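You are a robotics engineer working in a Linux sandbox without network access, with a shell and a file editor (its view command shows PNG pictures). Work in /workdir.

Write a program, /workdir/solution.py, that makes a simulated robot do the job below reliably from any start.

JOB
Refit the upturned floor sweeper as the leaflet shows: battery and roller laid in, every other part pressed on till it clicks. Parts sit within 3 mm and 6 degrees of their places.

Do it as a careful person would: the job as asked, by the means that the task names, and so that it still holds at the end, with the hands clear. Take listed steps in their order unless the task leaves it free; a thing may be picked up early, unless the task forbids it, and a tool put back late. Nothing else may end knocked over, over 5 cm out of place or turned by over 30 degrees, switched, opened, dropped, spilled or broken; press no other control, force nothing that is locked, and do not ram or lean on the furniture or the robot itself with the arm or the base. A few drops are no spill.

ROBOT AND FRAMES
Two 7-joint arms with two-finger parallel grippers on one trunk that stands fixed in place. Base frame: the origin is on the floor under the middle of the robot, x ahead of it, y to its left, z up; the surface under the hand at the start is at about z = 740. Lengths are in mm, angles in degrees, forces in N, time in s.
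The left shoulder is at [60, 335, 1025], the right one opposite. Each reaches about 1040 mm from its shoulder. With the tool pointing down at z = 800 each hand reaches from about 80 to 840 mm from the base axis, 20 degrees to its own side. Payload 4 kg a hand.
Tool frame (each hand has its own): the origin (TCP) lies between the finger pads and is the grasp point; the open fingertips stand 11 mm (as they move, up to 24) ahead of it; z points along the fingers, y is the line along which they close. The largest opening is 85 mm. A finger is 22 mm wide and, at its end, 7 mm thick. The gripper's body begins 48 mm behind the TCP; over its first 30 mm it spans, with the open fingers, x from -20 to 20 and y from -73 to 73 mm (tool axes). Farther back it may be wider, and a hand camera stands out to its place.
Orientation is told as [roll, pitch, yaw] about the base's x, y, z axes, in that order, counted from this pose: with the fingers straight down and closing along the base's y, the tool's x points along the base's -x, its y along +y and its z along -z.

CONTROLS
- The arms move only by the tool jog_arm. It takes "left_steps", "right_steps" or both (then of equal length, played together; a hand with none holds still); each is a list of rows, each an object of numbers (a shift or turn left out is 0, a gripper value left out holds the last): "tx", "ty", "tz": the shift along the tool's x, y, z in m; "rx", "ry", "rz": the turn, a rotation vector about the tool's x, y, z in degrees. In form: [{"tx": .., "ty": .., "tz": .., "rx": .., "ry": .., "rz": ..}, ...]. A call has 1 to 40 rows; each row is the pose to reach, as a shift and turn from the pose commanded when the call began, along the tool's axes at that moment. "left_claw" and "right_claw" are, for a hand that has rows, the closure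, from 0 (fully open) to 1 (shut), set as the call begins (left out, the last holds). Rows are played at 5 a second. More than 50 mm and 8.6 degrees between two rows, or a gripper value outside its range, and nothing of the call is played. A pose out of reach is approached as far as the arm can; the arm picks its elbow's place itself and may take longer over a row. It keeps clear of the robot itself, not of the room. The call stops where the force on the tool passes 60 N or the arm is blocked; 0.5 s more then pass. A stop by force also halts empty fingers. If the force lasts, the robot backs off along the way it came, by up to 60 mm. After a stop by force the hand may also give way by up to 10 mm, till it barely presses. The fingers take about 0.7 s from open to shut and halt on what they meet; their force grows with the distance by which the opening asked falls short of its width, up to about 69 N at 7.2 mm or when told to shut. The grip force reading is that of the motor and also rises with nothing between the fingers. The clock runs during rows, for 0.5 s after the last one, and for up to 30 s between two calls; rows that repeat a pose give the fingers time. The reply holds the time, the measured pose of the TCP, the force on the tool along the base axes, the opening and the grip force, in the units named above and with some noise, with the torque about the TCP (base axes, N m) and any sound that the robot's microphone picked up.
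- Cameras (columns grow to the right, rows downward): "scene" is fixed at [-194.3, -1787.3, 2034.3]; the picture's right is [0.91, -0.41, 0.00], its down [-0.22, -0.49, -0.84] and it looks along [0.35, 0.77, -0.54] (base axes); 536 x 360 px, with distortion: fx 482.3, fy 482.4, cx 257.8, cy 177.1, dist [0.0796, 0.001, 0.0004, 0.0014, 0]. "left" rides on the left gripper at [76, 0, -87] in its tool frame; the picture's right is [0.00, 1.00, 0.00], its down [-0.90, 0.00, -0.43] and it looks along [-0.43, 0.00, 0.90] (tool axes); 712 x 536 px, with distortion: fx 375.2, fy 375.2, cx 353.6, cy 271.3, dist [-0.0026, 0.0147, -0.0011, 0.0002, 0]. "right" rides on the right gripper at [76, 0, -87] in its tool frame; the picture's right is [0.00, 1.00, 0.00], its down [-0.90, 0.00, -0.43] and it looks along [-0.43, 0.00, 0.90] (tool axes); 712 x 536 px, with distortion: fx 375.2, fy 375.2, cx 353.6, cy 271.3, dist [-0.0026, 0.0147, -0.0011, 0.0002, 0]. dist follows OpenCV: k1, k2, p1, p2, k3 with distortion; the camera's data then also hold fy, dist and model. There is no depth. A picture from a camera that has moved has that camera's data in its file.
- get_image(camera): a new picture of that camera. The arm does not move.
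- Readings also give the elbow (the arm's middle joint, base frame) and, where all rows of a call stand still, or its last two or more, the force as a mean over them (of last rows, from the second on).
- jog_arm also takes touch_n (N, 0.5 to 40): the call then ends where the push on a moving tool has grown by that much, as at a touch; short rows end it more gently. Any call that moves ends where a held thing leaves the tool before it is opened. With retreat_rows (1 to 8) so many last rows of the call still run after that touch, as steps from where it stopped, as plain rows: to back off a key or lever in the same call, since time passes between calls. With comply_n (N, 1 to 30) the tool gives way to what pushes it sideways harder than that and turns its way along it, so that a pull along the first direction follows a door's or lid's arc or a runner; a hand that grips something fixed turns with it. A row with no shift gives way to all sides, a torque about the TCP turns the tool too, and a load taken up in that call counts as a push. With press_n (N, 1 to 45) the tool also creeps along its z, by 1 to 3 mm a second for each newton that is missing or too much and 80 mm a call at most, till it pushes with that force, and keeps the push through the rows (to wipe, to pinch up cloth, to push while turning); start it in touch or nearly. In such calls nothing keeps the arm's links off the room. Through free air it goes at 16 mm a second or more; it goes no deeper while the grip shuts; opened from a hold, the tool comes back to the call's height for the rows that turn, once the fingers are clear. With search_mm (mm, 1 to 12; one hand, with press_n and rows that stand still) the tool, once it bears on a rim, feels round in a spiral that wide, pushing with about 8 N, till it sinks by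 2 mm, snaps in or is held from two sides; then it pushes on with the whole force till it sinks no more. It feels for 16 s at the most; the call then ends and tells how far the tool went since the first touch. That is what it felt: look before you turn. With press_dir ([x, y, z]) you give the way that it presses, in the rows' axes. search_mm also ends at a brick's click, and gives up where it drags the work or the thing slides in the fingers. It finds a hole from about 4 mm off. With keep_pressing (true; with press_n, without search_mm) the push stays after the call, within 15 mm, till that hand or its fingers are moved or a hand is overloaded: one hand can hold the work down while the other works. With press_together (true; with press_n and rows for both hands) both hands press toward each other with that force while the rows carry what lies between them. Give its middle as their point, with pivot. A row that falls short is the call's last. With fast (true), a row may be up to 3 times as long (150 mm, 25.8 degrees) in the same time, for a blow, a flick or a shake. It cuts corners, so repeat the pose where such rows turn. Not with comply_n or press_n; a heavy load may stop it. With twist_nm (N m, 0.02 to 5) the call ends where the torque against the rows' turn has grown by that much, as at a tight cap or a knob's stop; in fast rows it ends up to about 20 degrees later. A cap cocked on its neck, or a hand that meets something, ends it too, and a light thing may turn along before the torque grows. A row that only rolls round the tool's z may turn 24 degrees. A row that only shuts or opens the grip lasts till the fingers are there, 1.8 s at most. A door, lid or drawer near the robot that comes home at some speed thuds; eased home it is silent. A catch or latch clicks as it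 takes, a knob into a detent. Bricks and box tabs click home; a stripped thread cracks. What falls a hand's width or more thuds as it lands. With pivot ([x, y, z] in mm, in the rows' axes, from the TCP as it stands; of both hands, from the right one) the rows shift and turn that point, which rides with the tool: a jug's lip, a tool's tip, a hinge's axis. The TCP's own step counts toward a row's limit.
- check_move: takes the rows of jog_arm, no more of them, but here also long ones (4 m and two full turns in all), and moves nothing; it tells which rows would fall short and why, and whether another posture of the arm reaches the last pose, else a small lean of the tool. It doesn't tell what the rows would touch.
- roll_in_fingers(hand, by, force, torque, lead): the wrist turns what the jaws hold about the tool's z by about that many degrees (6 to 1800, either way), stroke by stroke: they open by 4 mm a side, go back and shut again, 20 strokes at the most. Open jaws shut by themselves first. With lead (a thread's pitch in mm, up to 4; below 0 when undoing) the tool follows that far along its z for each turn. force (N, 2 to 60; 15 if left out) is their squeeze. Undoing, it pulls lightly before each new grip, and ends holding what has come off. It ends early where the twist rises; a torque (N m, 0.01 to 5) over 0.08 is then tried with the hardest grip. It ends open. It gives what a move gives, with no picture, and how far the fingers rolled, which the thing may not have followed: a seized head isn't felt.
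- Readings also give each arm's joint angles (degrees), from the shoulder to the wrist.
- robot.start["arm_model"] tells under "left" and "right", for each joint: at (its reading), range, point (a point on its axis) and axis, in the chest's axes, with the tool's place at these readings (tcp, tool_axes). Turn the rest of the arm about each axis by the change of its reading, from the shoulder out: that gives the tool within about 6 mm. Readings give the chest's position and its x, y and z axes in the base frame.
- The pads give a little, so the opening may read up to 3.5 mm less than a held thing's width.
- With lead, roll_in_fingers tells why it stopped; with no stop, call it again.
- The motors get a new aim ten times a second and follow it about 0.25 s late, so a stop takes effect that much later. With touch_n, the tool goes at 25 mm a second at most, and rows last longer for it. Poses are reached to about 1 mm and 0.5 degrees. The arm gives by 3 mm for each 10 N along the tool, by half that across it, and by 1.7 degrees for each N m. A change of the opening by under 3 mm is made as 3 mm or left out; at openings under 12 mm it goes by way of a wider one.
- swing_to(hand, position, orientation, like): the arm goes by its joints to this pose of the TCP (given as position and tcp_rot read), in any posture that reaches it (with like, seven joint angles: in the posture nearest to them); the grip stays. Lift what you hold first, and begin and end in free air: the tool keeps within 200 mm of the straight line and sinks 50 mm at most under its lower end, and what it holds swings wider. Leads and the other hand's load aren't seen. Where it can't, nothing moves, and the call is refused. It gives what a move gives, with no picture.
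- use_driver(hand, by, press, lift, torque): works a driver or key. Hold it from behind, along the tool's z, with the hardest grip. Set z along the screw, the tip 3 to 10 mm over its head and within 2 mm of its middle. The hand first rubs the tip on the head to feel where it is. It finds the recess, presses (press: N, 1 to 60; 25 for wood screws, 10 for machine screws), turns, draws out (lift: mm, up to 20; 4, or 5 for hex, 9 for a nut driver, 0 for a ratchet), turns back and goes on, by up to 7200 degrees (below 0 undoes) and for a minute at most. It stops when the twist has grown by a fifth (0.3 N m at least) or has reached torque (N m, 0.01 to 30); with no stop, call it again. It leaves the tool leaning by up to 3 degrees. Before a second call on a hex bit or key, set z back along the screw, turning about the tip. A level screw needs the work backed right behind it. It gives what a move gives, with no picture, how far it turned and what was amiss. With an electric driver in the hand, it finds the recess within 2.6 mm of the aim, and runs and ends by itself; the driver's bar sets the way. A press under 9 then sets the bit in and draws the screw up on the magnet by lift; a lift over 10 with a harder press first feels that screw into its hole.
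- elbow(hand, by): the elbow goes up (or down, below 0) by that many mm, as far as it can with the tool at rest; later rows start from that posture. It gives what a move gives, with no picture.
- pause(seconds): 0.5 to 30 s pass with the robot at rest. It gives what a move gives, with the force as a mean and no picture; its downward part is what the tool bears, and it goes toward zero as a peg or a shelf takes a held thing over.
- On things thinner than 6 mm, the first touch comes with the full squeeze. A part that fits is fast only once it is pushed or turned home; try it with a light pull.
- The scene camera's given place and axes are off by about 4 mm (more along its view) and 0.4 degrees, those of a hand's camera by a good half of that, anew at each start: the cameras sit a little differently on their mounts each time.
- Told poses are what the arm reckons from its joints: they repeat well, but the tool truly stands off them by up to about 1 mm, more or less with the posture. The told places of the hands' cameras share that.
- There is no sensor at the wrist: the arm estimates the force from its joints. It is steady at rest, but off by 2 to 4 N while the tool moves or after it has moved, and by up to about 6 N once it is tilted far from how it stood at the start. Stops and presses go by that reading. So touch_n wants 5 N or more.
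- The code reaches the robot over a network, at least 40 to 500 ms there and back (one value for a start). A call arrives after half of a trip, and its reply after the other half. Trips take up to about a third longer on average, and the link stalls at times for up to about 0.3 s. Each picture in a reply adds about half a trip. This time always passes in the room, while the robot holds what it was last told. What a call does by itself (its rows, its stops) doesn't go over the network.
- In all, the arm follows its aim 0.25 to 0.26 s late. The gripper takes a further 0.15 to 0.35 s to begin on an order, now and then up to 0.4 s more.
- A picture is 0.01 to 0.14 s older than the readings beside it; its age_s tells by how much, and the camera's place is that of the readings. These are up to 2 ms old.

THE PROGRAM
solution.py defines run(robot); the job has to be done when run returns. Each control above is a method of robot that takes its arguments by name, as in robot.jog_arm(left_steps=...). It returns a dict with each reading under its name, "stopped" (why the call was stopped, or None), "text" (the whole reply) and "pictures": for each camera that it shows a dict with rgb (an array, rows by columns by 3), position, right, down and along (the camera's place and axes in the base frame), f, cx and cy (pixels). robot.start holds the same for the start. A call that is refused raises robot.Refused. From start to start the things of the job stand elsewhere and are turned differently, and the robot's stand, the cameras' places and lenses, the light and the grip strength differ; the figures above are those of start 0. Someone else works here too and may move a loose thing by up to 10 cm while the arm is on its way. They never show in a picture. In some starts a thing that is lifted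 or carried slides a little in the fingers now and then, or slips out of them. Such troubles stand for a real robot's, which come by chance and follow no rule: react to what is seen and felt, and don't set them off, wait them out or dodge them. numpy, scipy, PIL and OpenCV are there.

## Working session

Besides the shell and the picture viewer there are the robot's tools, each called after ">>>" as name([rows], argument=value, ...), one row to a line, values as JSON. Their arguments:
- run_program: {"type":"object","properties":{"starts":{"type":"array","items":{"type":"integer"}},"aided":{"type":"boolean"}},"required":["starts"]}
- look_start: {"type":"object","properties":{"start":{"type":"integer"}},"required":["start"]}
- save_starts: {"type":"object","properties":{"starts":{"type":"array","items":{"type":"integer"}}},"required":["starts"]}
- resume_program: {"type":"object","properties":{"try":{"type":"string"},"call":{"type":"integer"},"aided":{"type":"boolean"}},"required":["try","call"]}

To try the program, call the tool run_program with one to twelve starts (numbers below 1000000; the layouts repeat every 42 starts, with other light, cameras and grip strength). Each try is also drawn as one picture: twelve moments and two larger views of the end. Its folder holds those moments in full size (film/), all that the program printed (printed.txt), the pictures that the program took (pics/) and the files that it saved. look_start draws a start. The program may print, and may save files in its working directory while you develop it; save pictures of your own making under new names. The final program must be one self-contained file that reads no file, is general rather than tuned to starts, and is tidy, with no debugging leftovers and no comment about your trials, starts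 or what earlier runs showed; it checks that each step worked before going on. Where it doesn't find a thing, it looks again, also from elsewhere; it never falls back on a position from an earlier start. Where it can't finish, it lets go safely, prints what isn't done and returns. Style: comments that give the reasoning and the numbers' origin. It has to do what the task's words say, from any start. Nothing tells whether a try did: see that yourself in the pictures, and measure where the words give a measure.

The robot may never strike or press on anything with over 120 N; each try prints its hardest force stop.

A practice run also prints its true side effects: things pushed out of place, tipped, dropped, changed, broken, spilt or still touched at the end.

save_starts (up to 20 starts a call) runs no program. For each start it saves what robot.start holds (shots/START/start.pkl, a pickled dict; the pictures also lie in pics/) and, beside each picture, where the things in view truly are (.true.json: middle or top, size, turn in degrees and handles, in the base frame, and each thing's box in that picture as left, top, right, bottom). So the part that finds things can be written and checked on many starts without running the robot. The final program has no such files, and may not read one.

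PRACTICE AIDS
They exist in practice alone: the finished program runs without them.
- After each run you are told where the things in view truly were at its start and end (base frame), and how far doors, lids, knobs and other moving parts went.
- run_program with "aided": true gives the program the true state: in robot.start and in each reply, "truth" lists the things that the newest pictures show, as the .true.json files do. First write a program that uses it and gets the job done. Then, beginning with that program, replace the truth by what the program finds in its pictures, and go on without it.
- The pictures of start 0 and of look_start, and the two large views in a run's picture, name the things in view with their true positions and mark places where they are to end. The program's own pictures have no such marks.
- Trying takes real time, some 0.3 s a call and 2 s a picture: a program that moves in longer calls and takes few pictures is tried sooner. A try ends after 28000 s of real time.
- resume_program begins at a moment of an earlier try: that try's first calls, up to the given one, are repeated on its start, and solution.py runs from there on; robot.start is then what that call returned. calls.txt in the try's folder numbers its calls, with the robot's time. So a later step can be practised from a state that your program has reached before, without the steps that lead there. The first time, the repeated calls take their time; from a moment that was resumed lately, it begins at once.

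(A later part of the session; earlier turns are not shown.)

View /workdir/tmp/a.png

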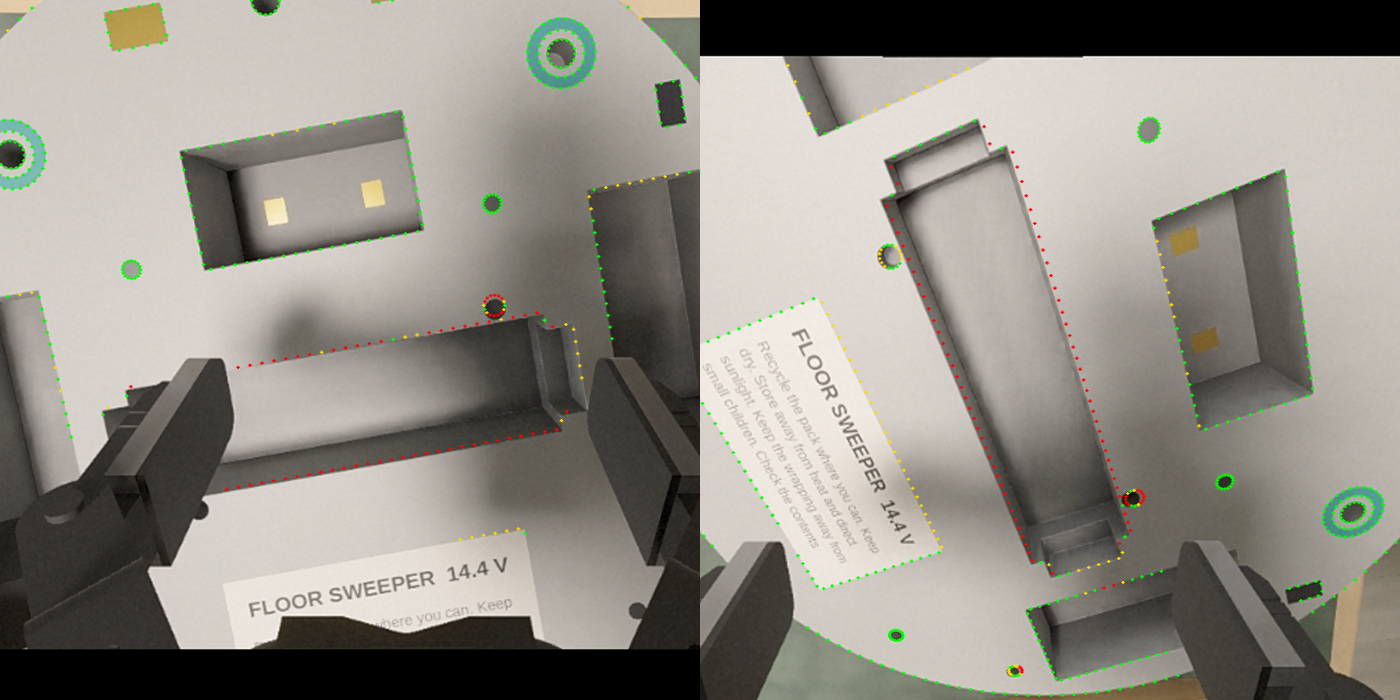

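```bash
cd /workdir && ls . src dev runs shots | head -120 && wc -l src/*.py dev/*.py
```

```text
.:
dev
pics
runs
shots
solution.py
src
start0
tmp

dev:
cam0.py
kin0.py
lib0.py
mont.py
mv0.py
side.py
t1.py
tab.py
tab2.py
tools.py
x1.py

runs:
002_start1
004_start1
005_start1
006_start1
007_start1
008_start0
009_start24

shots:
0
1
10
11
12
13
14
15
16
17
18
19
2
20
21
22
23
24
25
26
27
28
29
3
30
31
4
5
6
7
8
9

src:
p0_head.py
p1_geom.py
p2_models.py
p3_vision.py
   10 src/p0_head.py
  179 src/p1_geom.py
   90 src/p2_models.py
  179 src/p3_vision.py
   12 dev/cam0.py
   56 dev/kin0.py
   35 dev/lib0.py
   19 dev/mont.py
   41 dev/mv0.py
   16 dev/side.py
   25 dev/t1.py
    7 dev/tab.py
   15 dev/tab2.py
   27 dev/tools.py
   32 dev/x1.py
  743 total
```

```bash
cd /workdir && cat src/p0_head.py src/p1_geom.py src/p2_models.py
```

```text
import itertools
from dataclasses import dataclass, field

import cv2
import numpy as np
from scipy.linalg import block_diag
from scipy.spatial import ConvexHull
from scipy.spatial.transform import Rotation


# ----------------------------------------------------------------------------
# Geometry. Lengths are in mm, angles in degrees, poses are 4 x 4 matrices.
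# ----------------------------------------------------------------------------
X, Y, Z = np.eye(3)
DOWN = np.diag([-1.0, 1.0, -1.0, 1.0])  # the tool at roll = pitch = yaw = 0


def unit(v):
    v = np.asarray(v, float)
    return v / np.maximum(np.linalg.norm(v, axis=-1, keepdims=True), 1e-12)


def pose(position=(0, 0, 0), rotation=np.eye(3)):
    T = np.eye(4)
    T[:3, :3], T[:3, 3] = rotation, position
    return T


def shift(x=0.0, y=0.0, z=0.0):
    return pose((x, y, z))


def turn(axis, degrees):
    return pose(rotation=cv2.Rodrigues(unit(axis) * np.radians(degrees))[0])


def inv(T):
    return pose(-T[:3, :3].T @ T[:3, 3], T[:3, :3].T)


def apply(T, points):
    return points @ T[:3, :3].T + T[:3, 3]


def nudged(T, step):
    """T moved by step[:3] and turned about its own origin by step[3:] (radians)."""
    return pose(T[:3, 3] + step[:3], cv2.Rodrigues(np.array(step[3:], float))[0] @ T[:3, :3])


def offset(A, B):
    """The step that takes A to B, in the form that nudged() takes."""
    return np.r_[B[:3, 3] - A[:3, 3], Rotation.from_matrix(B[:3, :3] @ A[:3, :3].T).as_rotvec()]


def apart(A, B):
    """Distance and angle between two poses."""
    step = offset(A, B)
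    return np.linalg.norm(step[:3]), np.degrees(np.linalg.norm(step[3:]))


def angle(a, b):
    return np.degrees(np.arccos(np.clip(unit(a) @ unit(b), -1, 1)))


def heading(v):
    return np.degrees(np.arctan2(v[1], v[0]))


def wrap(degrees):
    return (degrees + 180) % 360 - 180


def swing(a, b):
    """The shortest turn that takes direction a to direction b."""
    axis = np.cross(a, b)
    if np.linalg.norm(axis) < 1e-9:
        axis = np.cross(a, X if abs(unit(a)[0]) < 0.9 else Y)
    return turn(axis, angle(a, b))


def box(x, y, z, chamfer=0.0):
    """Corners of a box. x and y are half sizes or ranges; the chamfer is at its foot."""
    (x0, x1), (y0, y1) = ((-v, v) if np.isscalar(v) else v for v in (x, y))
    levels = ((z[0], chamfer), (z[0] + chamfer, 0), (z[1], 0))
    return np.array([(a, b, h) for h, c in levels for a in (x0 + c, x1 - c) for b in (y0 + c, y1 - c)])


def lathe(profile, sides=32):
    """Corners of a body turned about z from (radius, height) pairs."""
    a = np.arange(sides) * 2 * np.pi / sides
    return np.array([(r * np.cos(t), r * np.sin(t), h) for r, h in profile for t in a])


def circle(x, y, radius):
    return lathe([(radius, 0)], int(np.clip(2.5 * radius, 16, 180))) + (x, y, 0)


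def rectangle(x, y, half_x, half_y):
    return np.array([(x + a * half_x, y + b * half_y, 0) for a, b in ((-1, -1), (1, -1), (1, 1), (-1, 1))])


def along_edge(a, b, spacing):
    n = max(1, round(np.linalg.norm(b - a) / spacing))
    return a + (b - a) * ((np.arange(n) + 0.5) / n)[:, None], (b - a) / n


class Solid:
    """A union of convex pieces, each given by its corners."""

    def __init__(self, pieces):
        self.hulls = [ConvexHull(corners) for corners in pieces]
        planes = [np.unique(h.equations.round(5), axis=0) for h in self.hulls]
        self.first = np.cumsum([0] + [len(p) for p in planes[:-1]])
        self.normals, self.offsets = np.vstack(planes)[:, :3], np.vstack(planes)[:, 3]
        self.corners = np.vstack([h.points[h.vertices] for h in self.hulls])
        self.middle = (self.corners.min(0) + self.corners.max(0)) / 2
        self.radius = np.linalg.norm(self.corners - self.middle, axis=1).max()

    def piece_distances(self, points):
        return np.maximum.reduceat(points @ self.normals.T + self.offsets, self.first, axis=1)

    def distance(self, points):
        """Signed distance; off a corner it errs on the near side."""
        return self.piece_distances(points).min(1)

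    def hides(self, points, eye, grow=-0.2):
        """Which of the points' sight lines to the eye pass through the solid."""
        near = points @ self.normals.T + (self.offsets - grow)
        far = self.normals @ eye + (self.offsets - grow)
        cut = near / np.where(near == far, 1e-9, near - far)
        enter = np.where(near > 0, np.where(far > 0, 2.0, cut), 0.0)
        leave = np.where((near <= 0) & (far > 0), cut, 1.0)
        return (np.maximum.reduceat(enter, self.first, axis=1)
                < np.minimum.reduceat(leave, self.first, axis=1)).any(1)


class Model(Solid):
    """A solid with coloured pieces and the edges that a camera can see on it.

    Lines are closed outlines drawn on a face that looks along +z (or along `facing`).
    """

    def __init__(self, pieces, lines=(), facing=Z, spacing=3.0, edges=True):
        super().__init__([corners for _, corners in pieces])
        samples, patches = [], []
        generator = np.random.default_rng(0)
        for index, ((colour, _), hull) in enumerate(zip(pieces, self.hulls)):
            normals = hull.equations[:, :3]
            for face, corners in enumerate(hull.simplices):
                for k, other in enumerate(hull.neighbors[face]):
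                    if edges and other > face and normals[face] @ normals[other] < 0.9999:
                        points, step = along_edge(*hull.points[np.delete(corners, k)], spacing)
                        samples += [(p, step, normals[face], normals[other], index) for p in points]
            triangles = hull.points[hull.simplices]
            area = np.linalg.norm(np.cross(*(triangles[:, 1:] - triangles[:, :1]).swapaxes(0, 1)), axis=1) / 2
            for face in generator.choice(len(area), int(area.sum() / spacing ** 2 / 2) + 1, p=area / area.sum()):
                patches.append((generator.dirichlet([1, 1, 1]) @ triangles[face], normals[face], colour))
        for line in lines:
            for a, b in zip(line, np.roll(line, -1, 0)):
                points, step = along_edge(a, b, spacing)
                samples += [(p, step, facing, facing, -1) for p in points]
        points, steps, side_a, side_b, owner = map(np.array, zip(*samples))
        # A bend of over 50 degrees shows as a line; a gentler one only as an outline.
        sharp = (np.einsum("ij,ij->i", side_a, side_b) < 0.64) | (owner < 0)
        # No edge shows where it is buried in another piece or where a face runs on flush past it.
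        buried, flush = True, False
        for a, b in ((side_a, side_b), (side_b, side_a)):
            onward = unit(b - a * np.einsum("ij,ij->i", a, b)[:, None])
            buried &= self.distance(points - 0.3 * onward + 0.3 * a) < 0
            flush |= ((self.distance(points + 0.6 * onward - 0.1 * a) < 0)
                      & (self.distance(points + 0.6 * onward + 0.1 * a) > 0) & sharp)
        keep = (owner < 0) | ~(buried | flush)
        self.points, self.steps, self.sharp = points[keep], steps[keep], sharp[keep]
        self.side_a, self.side_b = side_a[keep], side_b[keep]
        points, normals, colours = map(np.array, zip(*patches))
        keep = self.distance(points + 0.3 * normals) > 0.1
        self.patches, self.patch_normals, self.patch_colours = points[keep], normals[keep], colours[keep]

    def seen_edges(self, eye):
        """Indices of the edge samples that show from the eye (in the model's frame)."""
        sight = eye - self.points
        a, b = (np.einsum("ij,ij->i", side, sight) > 0 for side in (self.side_a, self.side_b))
        index = np.flatnonzero((a != b) | (a & self.sharp))
        return index[~self.hides(self.points[index], eye)]

    def seen_patches(self, eye):
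        sight = unit(eye - self.patches)
        index = np.flatnonzero(np.einsum("ij,ij->i", self.patch_normals, sight) > 0.3)
        return index[~self.hides(self.patches[index], eye)]


# ----------------------------------------------------------------------------
# The things of the job, as measured in close pictures from several sides.
# ----------------------------------------------------------------------------
def rounded_slab(x, half_y, z, radius):
    """Corners of a slab that spans the range x, with its upright edges rounded."""
    arc = np.radians(np.arange(0, 91, 30))
    return np.array([(end + sx * radius * (np.cos(a) - 1), sy * (half_y + radius * (np.sin(a) - 1)), h)
                     for end, sx in zip(x, (-1, 1)) for sy in (-1, 1) for a in arc for h in z])


def stem(radius, length, tip=1.5):
    return lathe([(radius, 0), (radius, tip - length), (radius - 1.2, -length)], 16)


HALF_TURN = [np.eye(4), turn(Z, 180)]
ALONG_X = turn(Y, 90)

BATTERY = Model([("blue", box(36, 19, (0, 26), 1.2)), ("white", box(15, 4, (26, 36)))])
COVER = Model([("dark", box(36, 19, (-6, 0), 1.2)), ("dark", box(43, 25, (0, 3))), ("dark", box(18, 6, (3, 13)))])
ROLLER = Model([("orange", apply(ALONG_X, lathe([(16.2, -69), (16.2, 69)], 24))),
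                ("dark", box((69, 79), 14, (-7, 7))), ("dark", box((-79, -69), 14, (-7, 7)))])
GUARD = Model([("teal", apply(T, corners)) for T in HALF_TURN for corners in (
    box(69, (18.5, 28.5), (0, 9)),
    np.vstack([rounded_slab((75, 85), 28.5, (0, 9), 4), box((69, 75), 28.5, (0, 9))]),
    stem(3, 7) + (55, 25, 0))])
DRIVE = Model([("grey", box(21, 43, (0, 32), 2.0)),
               ("dark", apply(shift(z=32) @ ALONG_X, lathe([(28.5, -10), (28.5, 10)]))),
               ("white", apply(shift(z=32) @ ALONG_X, lathe([(19, -10.4), (19, 10.4)])))])
CASTOR = Model([("dark", lathe([(17, 0), (17, 12)])),
                ("white", lathe([(13 * np.cos(a), 11 + 13 * np.sin(a)) for a in np.radians([4.4, 20, 37, 54, 71, 88])], 20)),
                ("steel", stem(4, 14))], spacing=2.0)
BRUSH = Model([("teal", lathe([(13, 0), (13, 12.6)])), ("dark", stem(4, 10))]
              + [(colour, apply(turn(Z, 90 + k * 120) @ shift(z=5.6) @ turn(Y, 82), lathe(profile, 12)))
                 for k in range(3)
                 for colour, profile in (("teal", [(2, 11), (2, 25.5)]), ("bristle", [(1.2, 25.5), (2.5, 45)]))], spacing=2.0)

# The sweeper's frame lies in the middle of its upturned floor, with y toward the castor.
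SWEEPER_RADIUS, SWEEPER_HEIGHT = 150.0, 70.0
TROUGH = np.array([(sx * x, -13 + sx * y, 0) for sx in (1, -1)
                   for x, y in ((70.5, -20), (70.5, -14.5), (79.5, -14.5), (79.5, 14.5), (70.5, 14.5), (70.5, 20))])
SWEEPER = Model(
    [("white", lathe([(SWEEPER_RADIUS, 0), (SWEEPER_RADIUS, -SWEEPER_HEIGHT)], 48))],
    [circle(0, 0, SWEEPER_RADIUS), circle(0, 121, 4.5), rectangle(0, 60, 36.5, 19.5), TROUGH,
     rectangle(0, -92, 52, 27.5), circle(55, 12, 3.5), circle(-55, -38, 3.5)]
    + [line for s in (-1, 1) for line in (
        rectangle(113 * s, 0, 21.5, 43.5), rectangle(42 * s, 120, 9, 6), rectangle(122 * s, 66, 4, 7),
        circle(90 * s, 88, 11), circle(90 * s, 88, 7.5), circle(90 * s, 88, 4.5),
        circle(60 * s, 45, 3), circle(122 * s, -59, 3), circle(85 * s, -100, 3))],
    spacing=4.0, edges=False)
BOARD = Model([("wood", rounded_slab((-100, 100), 145, (-18, 0), 10))], spacing=8.0)


# ----------------------------------------------------------------------------
# The hand, in the tool's frame, measured with the other hand's camera.
# ----------------------------------------------------------------------------
OPENING = 85.0


def fingertip(width):
    """How far the fingertips stand ahead of the TCP.

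    The fingers swing on 57.5 mm links, which gives the stated 11 mm (open) to 24 mm (shut).
    """
    return np.sqrt(57.5 ** 2 - (width / 2 - 5.5) ** 2) - 33.0


def finger_pieces(width):
    w, tip = width / 2, fingertip(width)
    knuckle = np.array([(58 + 6 * w / 42.5, -64 - 23 * w / 42.5)])  # the outer link's upper end

    def link(half_x, ends, thick):
        return np.array([(x, y + dy, z + dz) for x in (-half_x, half_x) for y, z in ends
                         for dy in (-thick, thick) for dz in (-thick, thick)])

    one = [box(11, (w, w + 7), (tip - 38, tip)),
           box(8, (w + 7, w + 13), (tip - 38, tip - 6)),
           link(14, [(w + 7, tip - 45), (w + 23, tip - 50)], 7),
           link(14, [(w + 23, tip - 50), knuckle[0]], 7),
           link(19, [(w + 8, tip - 47), (13, -80)], 6)]
    return [corners * (1, side, 1) for side in (1, -1) for corners in one]


HAND_PIECES = [np.vstack([box(20, 22, (-100, -48)), box(20, 42, (-100, -80))]),  # palm
               lathe([(39, -100), (39, -240)], 12),                              # gripper body and wrist
               box((-57, -33), 19, (-125, -82)),                                 # box on its back
               np.vstack([box((62, 97), 15, (-118, -84)), box((35, 40), 8, (-130, -115))]),  # hand camera
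               box((35, 80), 48, (-176, -134)),                                  # the wrist's own camera
               lathe([(52, -240), (52, -355)], 12)]
```

```bash
cd /workdir && cat src/p3_vision.py dev/tools.py dev/t1.py
```

```text
# ----------------------------------------------------------------------------
# Pictures, and fitting a model's edges to them.
# ----------------------------------------------------------------------------
class Camera:
    """What is learnt about one camera: its error on the mount and its colour cast."""

    def __init__(self):
        self.error = np.eye(4)
        self.gain = np.ones(3, np.float32)


class View:
    """One picture, with the pose of the hand that took it and what blocks its sight."""

    def __init__(self, picture, camera, tool, width):
        axes = np.array([picture["right"], picture["down"], picture["along"]]).T
        self.told = pose(picture["position"], Rotation.from_matrix(axes).as_matrix())
        self.camera, self.tool = camera, tool
        self.focal = np.array([picture["f"], picture.get("fy", picture["f"])])
        self.centre = np.array([picture["cx"], picture["cy"]])
        self.lens = np.array(picture.get("dist", np.zeros(5)), float)
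        self.fingers = Solid(finger_pieces(width) + HAND_PIECES[:1])
        self.rgb = picture["rgb"].astype(np.float32) / 255
        self.size = np.array(self.rgb.shape[1::-1])
        # Brightness and two colour differences; these are weak but survive shadows.
        mix = np.float32([[0.33, 0.34, 0.33], [1.1, -1.1, 0], [0.45, 0.45, -0.9]])
        image = cv2.transform(cv2.GaussianBlur(self.rgb, (0, 0), 0.8), mix)
        self.slopes = np.dstack([cv2.Sobel(image, cv2.CV_32F, *d, scale=0.125) for d in ((1, 0), (0, 1))])
        self.brightness = cv2.GaussianBlur(image[..., 0], (0, 0), 2.0) + 0.1
        # Most of a picture is plain, so the median slope measures the grain.
        self.grain = float(np.median(np.linalg.norm(self.slopes[::3, ::3, :3], axis=2)))

    @property
    def frame(self):
        return self.told @ self.camera.error

    def project(self, points):
        """Pixels of points given in the camera's frame."""
        x, y = (points[:, :2] / np.maximum(points[:, 2:], 1.0)).clip(-1.5, 1.5).T
        k1, k2, p1, p2, k3 = self.lens
        r = x * x + y * y
        bulge = 1 + r * (k1 + r * (k2 + r * k3))
        return np.c_[x * bulge + 2 * p1 * x * y + p2 * (r + 2 * x * x),
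                     y * bulge + 2 * p2 * x * y + p1 * (r + 2 * y * y)] * self.focal + self.centre

    def pixels(self, points):
        return self.project(apply(inv(self.frame), points))

    def sees(self, points, blockers=()):
        """Which points lie in the picture with no finger or other thing before them."""
        pixels, eye = self.pixels(points), self.frame[:3, 3]
        seen = ((pixels > 4) & (pixels < self.size - 5)).all(1) & ((points - eye) @ self.frame[:3, 2] > 20)
        for solid, T, grow in [(self.fingers, self.tool, 1.5)] + [(*b, 0.5) for b in blockers]:
            back = inv(T)
            seen[seen] = ~solid.hides(apply(back, points[seen]), apply(back, eye), grow)
        return seen


def sample(image, pixels):
    grid = pixels.reshape(len(pixels), -1, 2).astype(np.float32)
    values = cv2.remap(image, grid, None, cv2.INTER_LINEAR, borderMode=cv2.BORDER_REPLICATE)
    return values.reshape(pixels.shape[:-1] + image.shape[2:])


class Outline:
    """The edge samples of a model that one view shows, and where the picture has them."""

    def __init__(self, model, T, view, blockers):
        index = model.seen_edges(apply(inv(T), view.frame[:3, 3]))
        index = index[view.sees(apply(T, model.points[index]), blockers)]
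        self.view, self.index = view, index
        self.points, self.steps = model.points[index], model.steps[index]

    def match(self, T, reach):
        """Look across each sample, up to `reach` pixels, for an edge that runs its way."""
        view = self.view
        local = inv(view.frame) @ T
        middle = view.project(apply(local, self.points))
        along = view.project(apply(local, self.points + self.steps)) - middle
        self.length = np.minimum(np.linalg.norm(along, axis=1), 8.0)
        along = unit(along)
        self.across = along[:, ::-1] * (1, -1)
        stride = 0.5 if reach < 4 else 1.0
        offsets = np.arange(-np.ceil(reach) - stride, np.ceil(reach) + 1.5 * stride, stride)
        line = middle[:, None] + offsets[:, None] * self.across[:, None]
        slopes = sum(sample(view.slopes, line + k * 0.3 * (self.length[:, None] * along)[:, None])
                     for k in (-1, 0, 1)) / 3
        over, lengthwise = (np.linalg.norm(slopes[..., :3] * d[:, None, :1] + slopes[..., 3:] * d[:, None, 1:], axis=2)
                            for d in (self.across, along))
        contrast = (over - lengthwise - 1.2 * view.grain).clip(0)[:, 1:-1] / sample(view.brightness, line)[:, 1:-1]
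        peak = (over[:, 1:-1] > over[:, :-2]) & (over[:, 1:-1] >= over[:, 2:])
        strength = peak * contrast / (contrast + 0.012)
        best = (strength * np.exp(-(offsets[1:-1] / reach) ** 2)).argmax(1)
        rows = np.arange(len(best))
        before, at, after = (over[rows, best + k] for k in range(3))
        self.gap = offsets[best + 1] + stride * (0.5 * (before - after) / (before - 2 * at + after - 1e-9)).clip(-1, 1)
        self.strength = strength[rows, best]
        self.found = middle + self.gap[:, None] * self.across

    def equations(self, T, scale):
        """Residuals, their weights, and their slopes by the model's and the camera's pose."""
        frame = self.view.frame
        world = apply(T, self.points)
        local = apply(inv(frame), world)
        residual = np.einsum("ij,ij->i", self.found - self.view.project(local), self.across)
        slope = np.c_[self.across, -np.einsum("ij,ij->i", self.across, local[:, :2] / local[:, 2:])]
        slope *= self.view.focal[0] / local[:, 2:]
        in_world = slope @ frame[:3, :3].T
        # Neighbouring samples err alike: 25 px of edge count as one measurement good to 0.4 px.
        weight = self.strength ** 2 * self.length / 25 / 0.4 ** 2 / (1 + (residual / scale) ** 2) ** 2
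        return (residual, weight, np.c_[in_world, np.cross(world - T[:3, 3], in_world)],
                -np.c_[slope, np.cross(local, slope)])


def outlines(model, T, views, blockers):
    return [o for o in (Outline(model, T, view, blockers) for view in views) if len(o.index) > 3]


def stiffness(*sigmas):
    """A prior's weights from its spreads in x, y, z (mm) and about them (degrees)."""
    return np.diag(1 / (np.array(sigmas, float) * np.r_[1, 1, 1, np.radians([1, 1, 1])]) ** 2)


FREE = stiffness(30, 30, 30, 30, 30, 30)
ROUGH, FINE = (9, 7, 5, 4, 3, 2.5, 2), (3, 2.5, 2, 2)  # search reaches in px, round by round


def fit(model, T, views, prior=FREE, anchor=None, reaches=ROUGH, blockers=()):
    """Move the model from T onto the views' edges; the prior holds it to the anchor pose."""
    anchor = T if anchor is None else anchor
    for count, reach in enumerate(reaches):
        if count % 2 == 0:
            seen = outlines(model, T, views, blockers)
        for outline in seen:
            outline.match(T, reach)
        for _ in range(2):
            H, g = prior.copy(), prior @ offset(T, anchor)
            for outline in seen:
                residual, weight, J, _ = outline.equations(T, 0.6 * reach)
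                H += J.T @ (J * weight[:, None])
                g += J.T @ (residual * weight)
            T = nudged(T, np.linalg.solve(H, g))
    return T


def edge_support(model, T, views, blockers=()):
    """The share of the visible edge length that the pictures confirm, and that length in px."""
    confirmed = total = 0.0
    for outline in outlines(model, T, views, blockers):
        outline.match(T, 2.5)
        confirmed += outline.length @ (outline.strength * np.exp(-0.5 * (outline.gap / 1.1) ** 2))
        total += outline.length.sum()
    return confirmed / (total + 20), total


def calibrate(model, T, views, prior, blockers=()):
    """Fit a model's pose and the cameras' errors on their mounts together."""
    cameras = list(dict.fromkeys(view.camera for view in views))
    mount = stiffness(2.5, 2.5, 2.5, 0.3, 0.3, 0.3)  # the stated size of these errors
    anchor = T
    for reach in ROUGH + FINE:
        seen = outlines(model, T, views, blockers)
        for outline in seen:
            outline.match(T, reach)
        for _ in range(2):
            H = block_diag(prior, *[mount] * len(cameras))
            g = H @ np.concatenate([offset(T, anchor)] + [offset(c.error, np.eye(4)) for c in cameras])
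            for outline in seen:
                residual, weight, by_model, by_camera = outline.equations(T, 0.6 * reach)
                J = np.hstack([by_model] + [by_camera * (c is outline.view.camera) for c in cameras])
                H += J.T @ (J * weight[:, None])
                g += J.T @ (residual * weight)
            steps = np.linalg.solve(H, g).reshape(-1, 6)
            T = nudged(T, steps[0])
            for camera, step in zip(cameras, steps[1:]):
                camera.error = camera.error @ nudged(np.eye(4), step)
    return T
import glob,pickle,time,sys,json
for _f in sorted(glob.glob('/workdir/src/p*.py')): exec(compile(open(_f).read(),_f,'exec'))
np.set_printoptions(precision=2,suppress=True,linewidth=160)
def tool_of(d,h): return pose(d[h+'_position'],Rotation.from_euler('xyz',d[h+'_tcp_rot'],degrees=True).as_matrix())@DOWN
def loadview(f,cams,h=None):
    d=pickle.load(open(f,'rb')); h=h or list(d['pictures'])[-1]; p=d['pictures'][h]
    if h+'_position' in d: T=tool_of(d,h); w=d[h+'_width']
    else:
        C=np.array([[0,1,0],[-0.903,0,-0.43],[-0.43,0,0.903]]); R=Rotation.from_matrix(np.array([p['right'],p['down'],p['along']]).T@C).as_matrix()
        T=pose(p['position']-R@[76,0,-87],R); w=85
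    v=View(p,cams.setdefault(h,Camera()),T,w); v.d=d; return v
def desc(T): return f"{T[:3,3]} rpy {Rotation.from_matrix(T[:3,:3]).as_euler('xyz',degrees=True)}"
def overlay(model,T,v,blockers=(),size=420,gamma=.7,pad=1.1,match=True):
    c=v.pixels(apply(T,model.middle[None]))[0]; dist=np.linalg.norm(apply(T,model.middle)-v.frame[:3,3])
    r=model.radius*pad*v.focal[0]/dist+6; k=size/2/r
    A=np.array([[k,0,size/2-k*c[0]],[0,k,size/2-k*c[1]]])
    im=cv2.warpAffine((255*v.rgb[...,::-1]**gamma).astype(np.uint8),A,(size,size),flags=cv2.INTER_CUBIC)
    for o in outlines(model,T,[v],blockers):
        o.match(T,2.5); px=v.pixels(apply(T,o.points))*k+A[:,2]
        for p,s,g in zip(px,o.strength,o.gap):
            col=(0,255,0) if s>.4 and abs(g)<.7 else (0,220,255) if s>.4 and abs(g)<1.5 else (0,0,255)
            cv2.circle(im,tuple(int(x) for x in p*16),16,col,-1,cv2.LINE_AA,4)
    return im
def grid(ims,cols,out='/workdir/tmp/a.png'):
    ims=list(ims)
    while len(ims)%cols: ims.append(ims[0]*0)
    cv2.imwrite(out,np.vstack([np.hstack(ims[i:i+cols]) for i in range(0,len(ims),cols)]))
exec(open('/workdir/dev/tools.py').read())
cams={}
V=[loadview(f'/workdir/runs/005_start1/b{i}.pkl',cams) for i in range(1,7)]
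T=shift(499,-4,810)@turn(Z,100)
t=time.time(); T=calibrate(SWEEPER,T,V,stiffness(30,30,5,.3,.3,10)); print(time.time()-t,desc(T),desc(cams['left'].error),edge_support(SWEEPER,T,V),[v.grain for v in V])
for v in V: print(desc(fit(SWEEPER,T,[v])))
grid([overlay(SWEEPER,T,v,size=700,pad=.9) for v in V[::3]],2)
# triangulate per-line offsets
P=[];Rz=[]
for o in outlines(SWEEPER,T,V,()):
    o.match(T,2.5); r,w,J,_=o.equations(T,1.5)
    n=unit(np.cross(o.steps,Z))@T[:3,:3].T; s=(J[:,:3]*n).sum(1)
    P.append(np.c_[o.points,unit(np.cross(o.steps,Z)),r/s,w*s*s])
P=np.vstack(P)
def rep(name,m):
    m=m&(P[:,7]>0); A=np.c_[P[m,3:5],np.ones(m.sum())]; w=np.sqrt(P[m,7]); x=np.linalg.lstsq(A*w[:,None],P[m,6]*w,rcond=None)[0]; print(name,m.sum(),'dx dy grow',x)
rep('rim',np.hypot(P[:,0],P[:,1])>149)
def near(x,y,a,b): return (abs(P[:,0]-x)<a)&(abs(P[:,1]-y)<b)
rep('castor',near(0,121,6,6));rep('batt',near(0,60,38,21));rep('trough',near(0,-13,71,20.5));rep('seat',near(0,-13,81,15)&(abs(P[:,0])>71));rep('label',near(0,-92,54,29))
for s in(-1,1):
    rep('well',near(113*s,0,23,45));rep('gold',near(42*s,120,10,7));rep('black',near(122*s,66,5,8))
    d=np.hypot(P[:,0]-90*s,P[:,1]-88)
    for r in(11,7.5,4.5): rep(f'ring{r}',abs(d-r)<.5)
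    for x,y in((60,45),(122,-59),(85,-100)): rep(f'screw{x}',near(x*s,y,4,4))
    rep('peg',near(55*s,-13+25*s,4,4))
```

```bash
cd /workdir && cat dev/lib0.py dev/kin0.py dev/mv0.py dev/x1.py
```

```text
import numpy as np, cv2, pickle, time
from scipy.spatial.transform import Rotation as Rot
DOWN=np.diag([-1.,1,-1])
def rpy(r,p,y): return Rot.from_euler('xyz',[r,p,y],degrees=True).as_matrix()@DOWN
def torpy(R): return Rot.from_matrix(R@DOWN).as_euler('xyz',degrees=True)
class Bot:
    def __init__(s,robot):
        s.r=robot; s.last=robot.start
        s.cmd={h:s.pose(h) for h in('left','right')}
        s.n=0
    def pose(s,h): return np.array(s.last[h+'_position'],float),rpy(*s.last[h+'_tcp_rot'])
    def rows(s,h,p,R,step=45,ang=8):
        p0,R0=s.cmd[h]
        d=R0.T@(np.array(p,float)-p0); w=Rot.from_matrix(R0.T@R).as_rotvec(degrees=True)
        n=int(max(1,np.ceil(np.linalg.norm(d)/step),np.ceil(np.linalg.norm(w)/ang)))
        return [dict(zip(('tx','ty','tz','rx','ry','rz'),[float(v) for v in np.r_[d*k/n/1000,w*k/n]])) for k in range(1,n+1)]
    def go(s,h,p,R,claw=None,step=45,ang=8,hold=0,**kw):
        rows=s.rows(h,p,R,step,ang); rows+=[rows[-1]]*hold
        a={h+'_steps':rows}
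        if claw is not None: a[h+'_claw']=claw
        s.last=s.r.jog_arm(**a,**kw)
        s.cmd[h]=(np.array(p,float),R)
        if s.last['stopped'] or kw: s.cmd[h]=s.pose(h)
        e=np.linalg.norm(s.pose(h)[0]-p)
        if s.last['stopped'] or e>2: print('go',h,p,'stopped',s.last['stopped'],'err',e)
        return s.last
    def pic(s,c,name=None):
        r=s.r.get_image(camera=c)
        p=r['pictures'][c]
        if name: pickle.dump({**s.last,**r},open(name+'.pkl','wb'))
        return p
CAM=np.array([76.,0,-87]); ALONG=np.array([-0.43,0,0.903])
def view(target,dist,R,off=0):
    """tool position so that the camera axis passes through target"""
    return np.array(target,float)-R@(CAM+dist*ALONG)
def rodr(ax,deg):
    a=np.radians(deg); K=np.array([[0,-ax[2],ax[1]],[ax[2],0,-ax[0]],[-ax[1],ax[0],0]])
    return np.eye(3)+np.sin(a)*K+(1-np.cos(a))*K@K
class Kin:
    def __init__(s,start,h):
        m=start['arm_model'][h]
        C=np.array(start['chest axes']).T; c=np.array(start['chest position'])
        s.at=np.array(m['at']); s.lo,s.hi=np.array(m['range']).T
        s.pt=np.array(m['point'])@C.T+c; s.ax=np.array(m['axis'])@C.T
        s.ax/=np.linalg.norm(s.ax,axis=1)[:,None]
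        s.p=C@m['tcp']+c; s.R=Rot.from_matrix(C@np.array(m['tool_axes']).T).as_matrix()
    def fk(s,q):
        R=np.eye(3); t=np.zeros(3); P=[];A=[]
        for i in range(7):
            P.append(R@s.pt[i]+t); A.append(R@s.ax[i])
            r=rodr(s.ax[i],q[i]-s.at[i])
            t=R@(s.pt[i]-r@s.pt[i])+t; R=R@r
        return R@s.p+t,R@s.R,np.array(P),np.array(A)
def ik(h,p,R):
    """all postures (swivel samples x wrist branch): q (n,7), elbow (n,3)"""
    sg=1 if h=='left' else -1
    S=np.array([60,335.*sg,1025]); a,b=421.,314.3
    W=np.asarray(p,float)-309.5*R[:,2]; d=np.linalg.norm(W-S)
    if d>a+b-3 or d<200: return np.zeros((0,7)),np.zeros((0,3))
    u=(W-S)/d; v=np.array([0,0,1.])-u[2]*u; v/=np.linalg.norm(v); w=np.cross(v,u)*sg
    k=(a*a-b*b+d*d)/(2*d); r=np.sqrt(a*a-k*k)
    ps=np.radians(np.arange(-60,101,5.))[:,None]
    E=S+k*u+r*(np.cos(ps)*v+np.sin(ps)*w)
    z3=(E-S)/a; f=(W-E)/b
    y3=np.cross(z3,f); y3/=np.linalg.norm(y3,axis=1)[:,None]
    q4=np.arccos((z3*f).sum(1))
    q2=np.arccos(z3[:,2]); q1=np.arctan2(z3[:,1],z3[:,0])
    y1=np.c_[-np.sin(q1),np.cos(q1),0*q1]
    q3=np.arctan2((np.cross(y1,y3)*z3).sum(1),(y1*y3).sum(1))
    R4=np.stack([np.cross(y3,f),y3,f],2)
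    M=R4.transpose(0,2,1)@(R@np.diag([-1.,-1,1]))
    q6=np.arccos(np.clip(M[:,2,2],-1,1)); q5=np.arctan2(M[:,1,2],M[:,0,2]); q7=np.arctan2(M[:,2,1],-M[:,2,0])
    q=np.degrees(np.c_[-q1*sg,q2,q3*sg,q4,q5*sg,q6,q7*sg])
    q2_=q.copy(); q2_[:,4]+=180; q2_[:,6]+=180; q2_[:,5]*=-1
    q=np.r_[q,q2_]; q=(q+180)%360-180
    return q,np.r_[E,E]
LO=np.array([-175,-126,-175,2,-175,-117,-175.]);HI=np.array([175,126,175,145,175,117,175.])
def best(h,p,R):
    q,E=ik(h,p,R)
    if not len(q): return None,-99
    m=np.minimum(q-LO,HI-q).min(1)
    sc=np.minimum(m,25)-0.08*abs(q[:,2]+35)-10*(q[:,5]<0)
    i=sc.argmax(); return q[i],m[i]
def swing(b,h,p,R):
    q,m=best(h,p,R)
    if m<3: print('unreach',h,p,m); return False
    try: b.last=b.r.swing_to(hand=h,position=[float(v) for v in p],orientation=[float(v) for v in torpy(R)],like=[float(v) for v in q])
    except b.r.Refused as e: print('refused',h,p,e); return False
    b.cmd[h]=(np.array(p,float),R)
    print('swing',h,b.last['time'],np.round(b.pose(h)[0]-p,1),q.round(),b.last[h+'_joint angles'],b.last['stopped'])
    return True
def tilt(axis):
    a=np.array(axis,float); a/=np.linalg.norm(a); c=np.cross([0,0,-1.],a); s=np.linalg.norm(c)
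    return np.eye(3) if s<1e-9 else Rot.from_rotvec(c/s*np.arctan2(s,-a[2])).as_matrix()
def frame(axis,yaw): return tilt(axis)@rpy(0,0,yaw)
def spin(R):
    M=tilt(R[:,2]).T@R@DOWN; return np.degrees(np.arctan2(M[1,0],M[0,0]))
def jog(b,h,poses,claw=None,hold=0,**kw):
    poses=list(poses)+[poses[-1]]*hold
    while poses:
        p0,R0=b.pose(h); rows=[]
        while poses and len(rows)<40:
            p,R=poses[0]; w=Rot.from_matrix(R0.T@R).as_rotvec(degrees=True)
            if np.linalg.norm(w)>170: break
            rows.append(dict(zip(('tx','ty','tz','rx','ry','rz'),[float(v) for v in np.r_[R0.T@(p-p0)/1000,w]]))); poses.pop(0)
        a={h+'_steps':rows}
        if claw is not None: a[h+'_claw']=claw
        b.last=b.r.jog_arm(**a,**kw)
        e=np.linalg.norm(b.pose(h)[0]-p)
        if b.last['stopped'] or (e>3 and not kw):
            print('jog',h,p,'err',e,b.last['stopped'],[ (k,v) for k,v in b.last.items() if 'arm can' in k]); break
    return b.last
def mv(b,h,p,R,step=42,ang=7.5,**kw):
    p=np.array(p,float); p0,R0=b.pose(h); sg=1 if h=='left' else -1
    y0=spin(R0); y1=spin(R); dy=(y1-y0+180)%360-180
    q,m=best(h,p,R)
    if q is not None and m>0:
        want=-(q[6]-b.last[h+'_joint angles'][6])*sg
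        dy+=360*round((want-dy)/360)
    else: print('unreach',h,p,m)
    a=np.degrees(np.arccos(np.clip(R0[:,2]@R[:,2],-1,1)))
    n=int(max(1,np.ceil(np.linalg.norm(p-p0)/step),np.ceil((abs(dy)+1.3*a)/ang)))
    return jog(b,h,[(p0+(p-p0)*t,frame(R0[:,2]*(1-t)+R[:,2]*t,y0+dy*t)) for t in np.arange(1,n+1)/n],**kw)
def tip(w): return 11+np.sqrt(57.5**2-(w/2-5.5)**2)-44
def lookat(cam,tg,xhint):
    a=np.array(tg,float)-cam; a/=np.linalg.norm(a)
    r=np.cross(a,xhint); r/=np.linalg.norm(r); d=np.cross(a,r)
    C=np.array([[0,1,0],[-0.903,0,-0.43],[-0.43,0,0.903]])
    R=Rot.from_matrix(np.array([r,d,a]).T@C).as_matrix()
    return np.array(cam)-R@CAM,R
def show(b,h,t=''):
    r=b.last; print(t,h,r['time'],r[h+'_position'],r[h+'_tcp_rot'],'F',r[h+'_contact_force'],'w',r[h+'_width'],r[h+'_finger_force'],'q',r[h+'_joint angles'],r['stopped'],[(k,v) for k,v in r.items() if k not in b.r.start and k!='truth' and 'allow' not in k])
def run(robot):
    b=Bot(robot)
    T=robot.start['truth']
    def c(n,side):
        t=[t for t in T if t['name']==n and (t['centre'][1]>0)==(side=='left')][0]; return np.array(t['centre']),t['yaw'],t['foot_top_z'][1]
    i=0
    for h,o,names in (('left','right',[('battery pack',8,8),('brush roller',33,24),('side brush',26,10)]),('right','left',[('battery cover',12,8),('roller guard',57,7)])):
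        sg=1 if h=='left' else -1
        mv(b,h,[450,350*sg,1000],rpy(0,0,90*sg))
        if h=='left':
            mv(b,o,*lookat([450,-230*sg,1050],[450,120*sg,1050],[0,0,1])); show(b,o)
            for k,y in enumerate((90,180,270)):
                mv(b,h,[450,120*sg,980],rpy(0,0,y),hold=1,claw=0 if k<2 else 1); b.pic(o,f'g{k}')
        mv(b,o,*lookat([450,-70*sg,940],[450,130*sg,920],[0,0,1])); show(b,o)
        for n,w,dep in names:
            p,y,top=c(n,h)
            if n=='side brush': y+=90; p=p+7.5*np.array([np.cos(np.radians(y)),np.sin(np.radians(y)),0])
            y=((y*sg+20)%180-20)*sg
            R=rpy(0,0,y); g=np.array([p[0],p[1],top-dep+tip(w)])
            mv(b,h,[g[0],g[1],880],R,claw=max(0,1-(w+18)/85))
            mv(b,h,g,R,step=25)
            r=mv(b,h,g,R,claw=1,hold=3); show(b,h,n)
            b.pic(h,f'h{i:02d}')
            mv(b,h,g+[0,0,30],R,step=10)
            mv(b,h,[g[0],g[1],920],R)
            for a,yy in ((0,180),(45,135),(70,90)):
                mv(b,h,[450,130*sg,940],frame([0,-sg*np.sin(np.radians(a)),-np.cos(np.radians(a))],yy*sg),hold=1); show(b,h)
                b.pic(o,f'u{i:02d}'); i+=1
            mv(b,h,[g[0],g[1],920],R)
            mv(b,h,g+[0,0,20],R); mv(b,h,g+[0,0,1],R,step=5)
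            mv(b,h,g+[0,0,1],R,claw=max(0,1-(w+18)/85),hold=2); mv(b,h,[g[0],g[1],900],R)
        mv(b,o,[450,-350*sg,1000],rpy(0,0,-90*sg))
```

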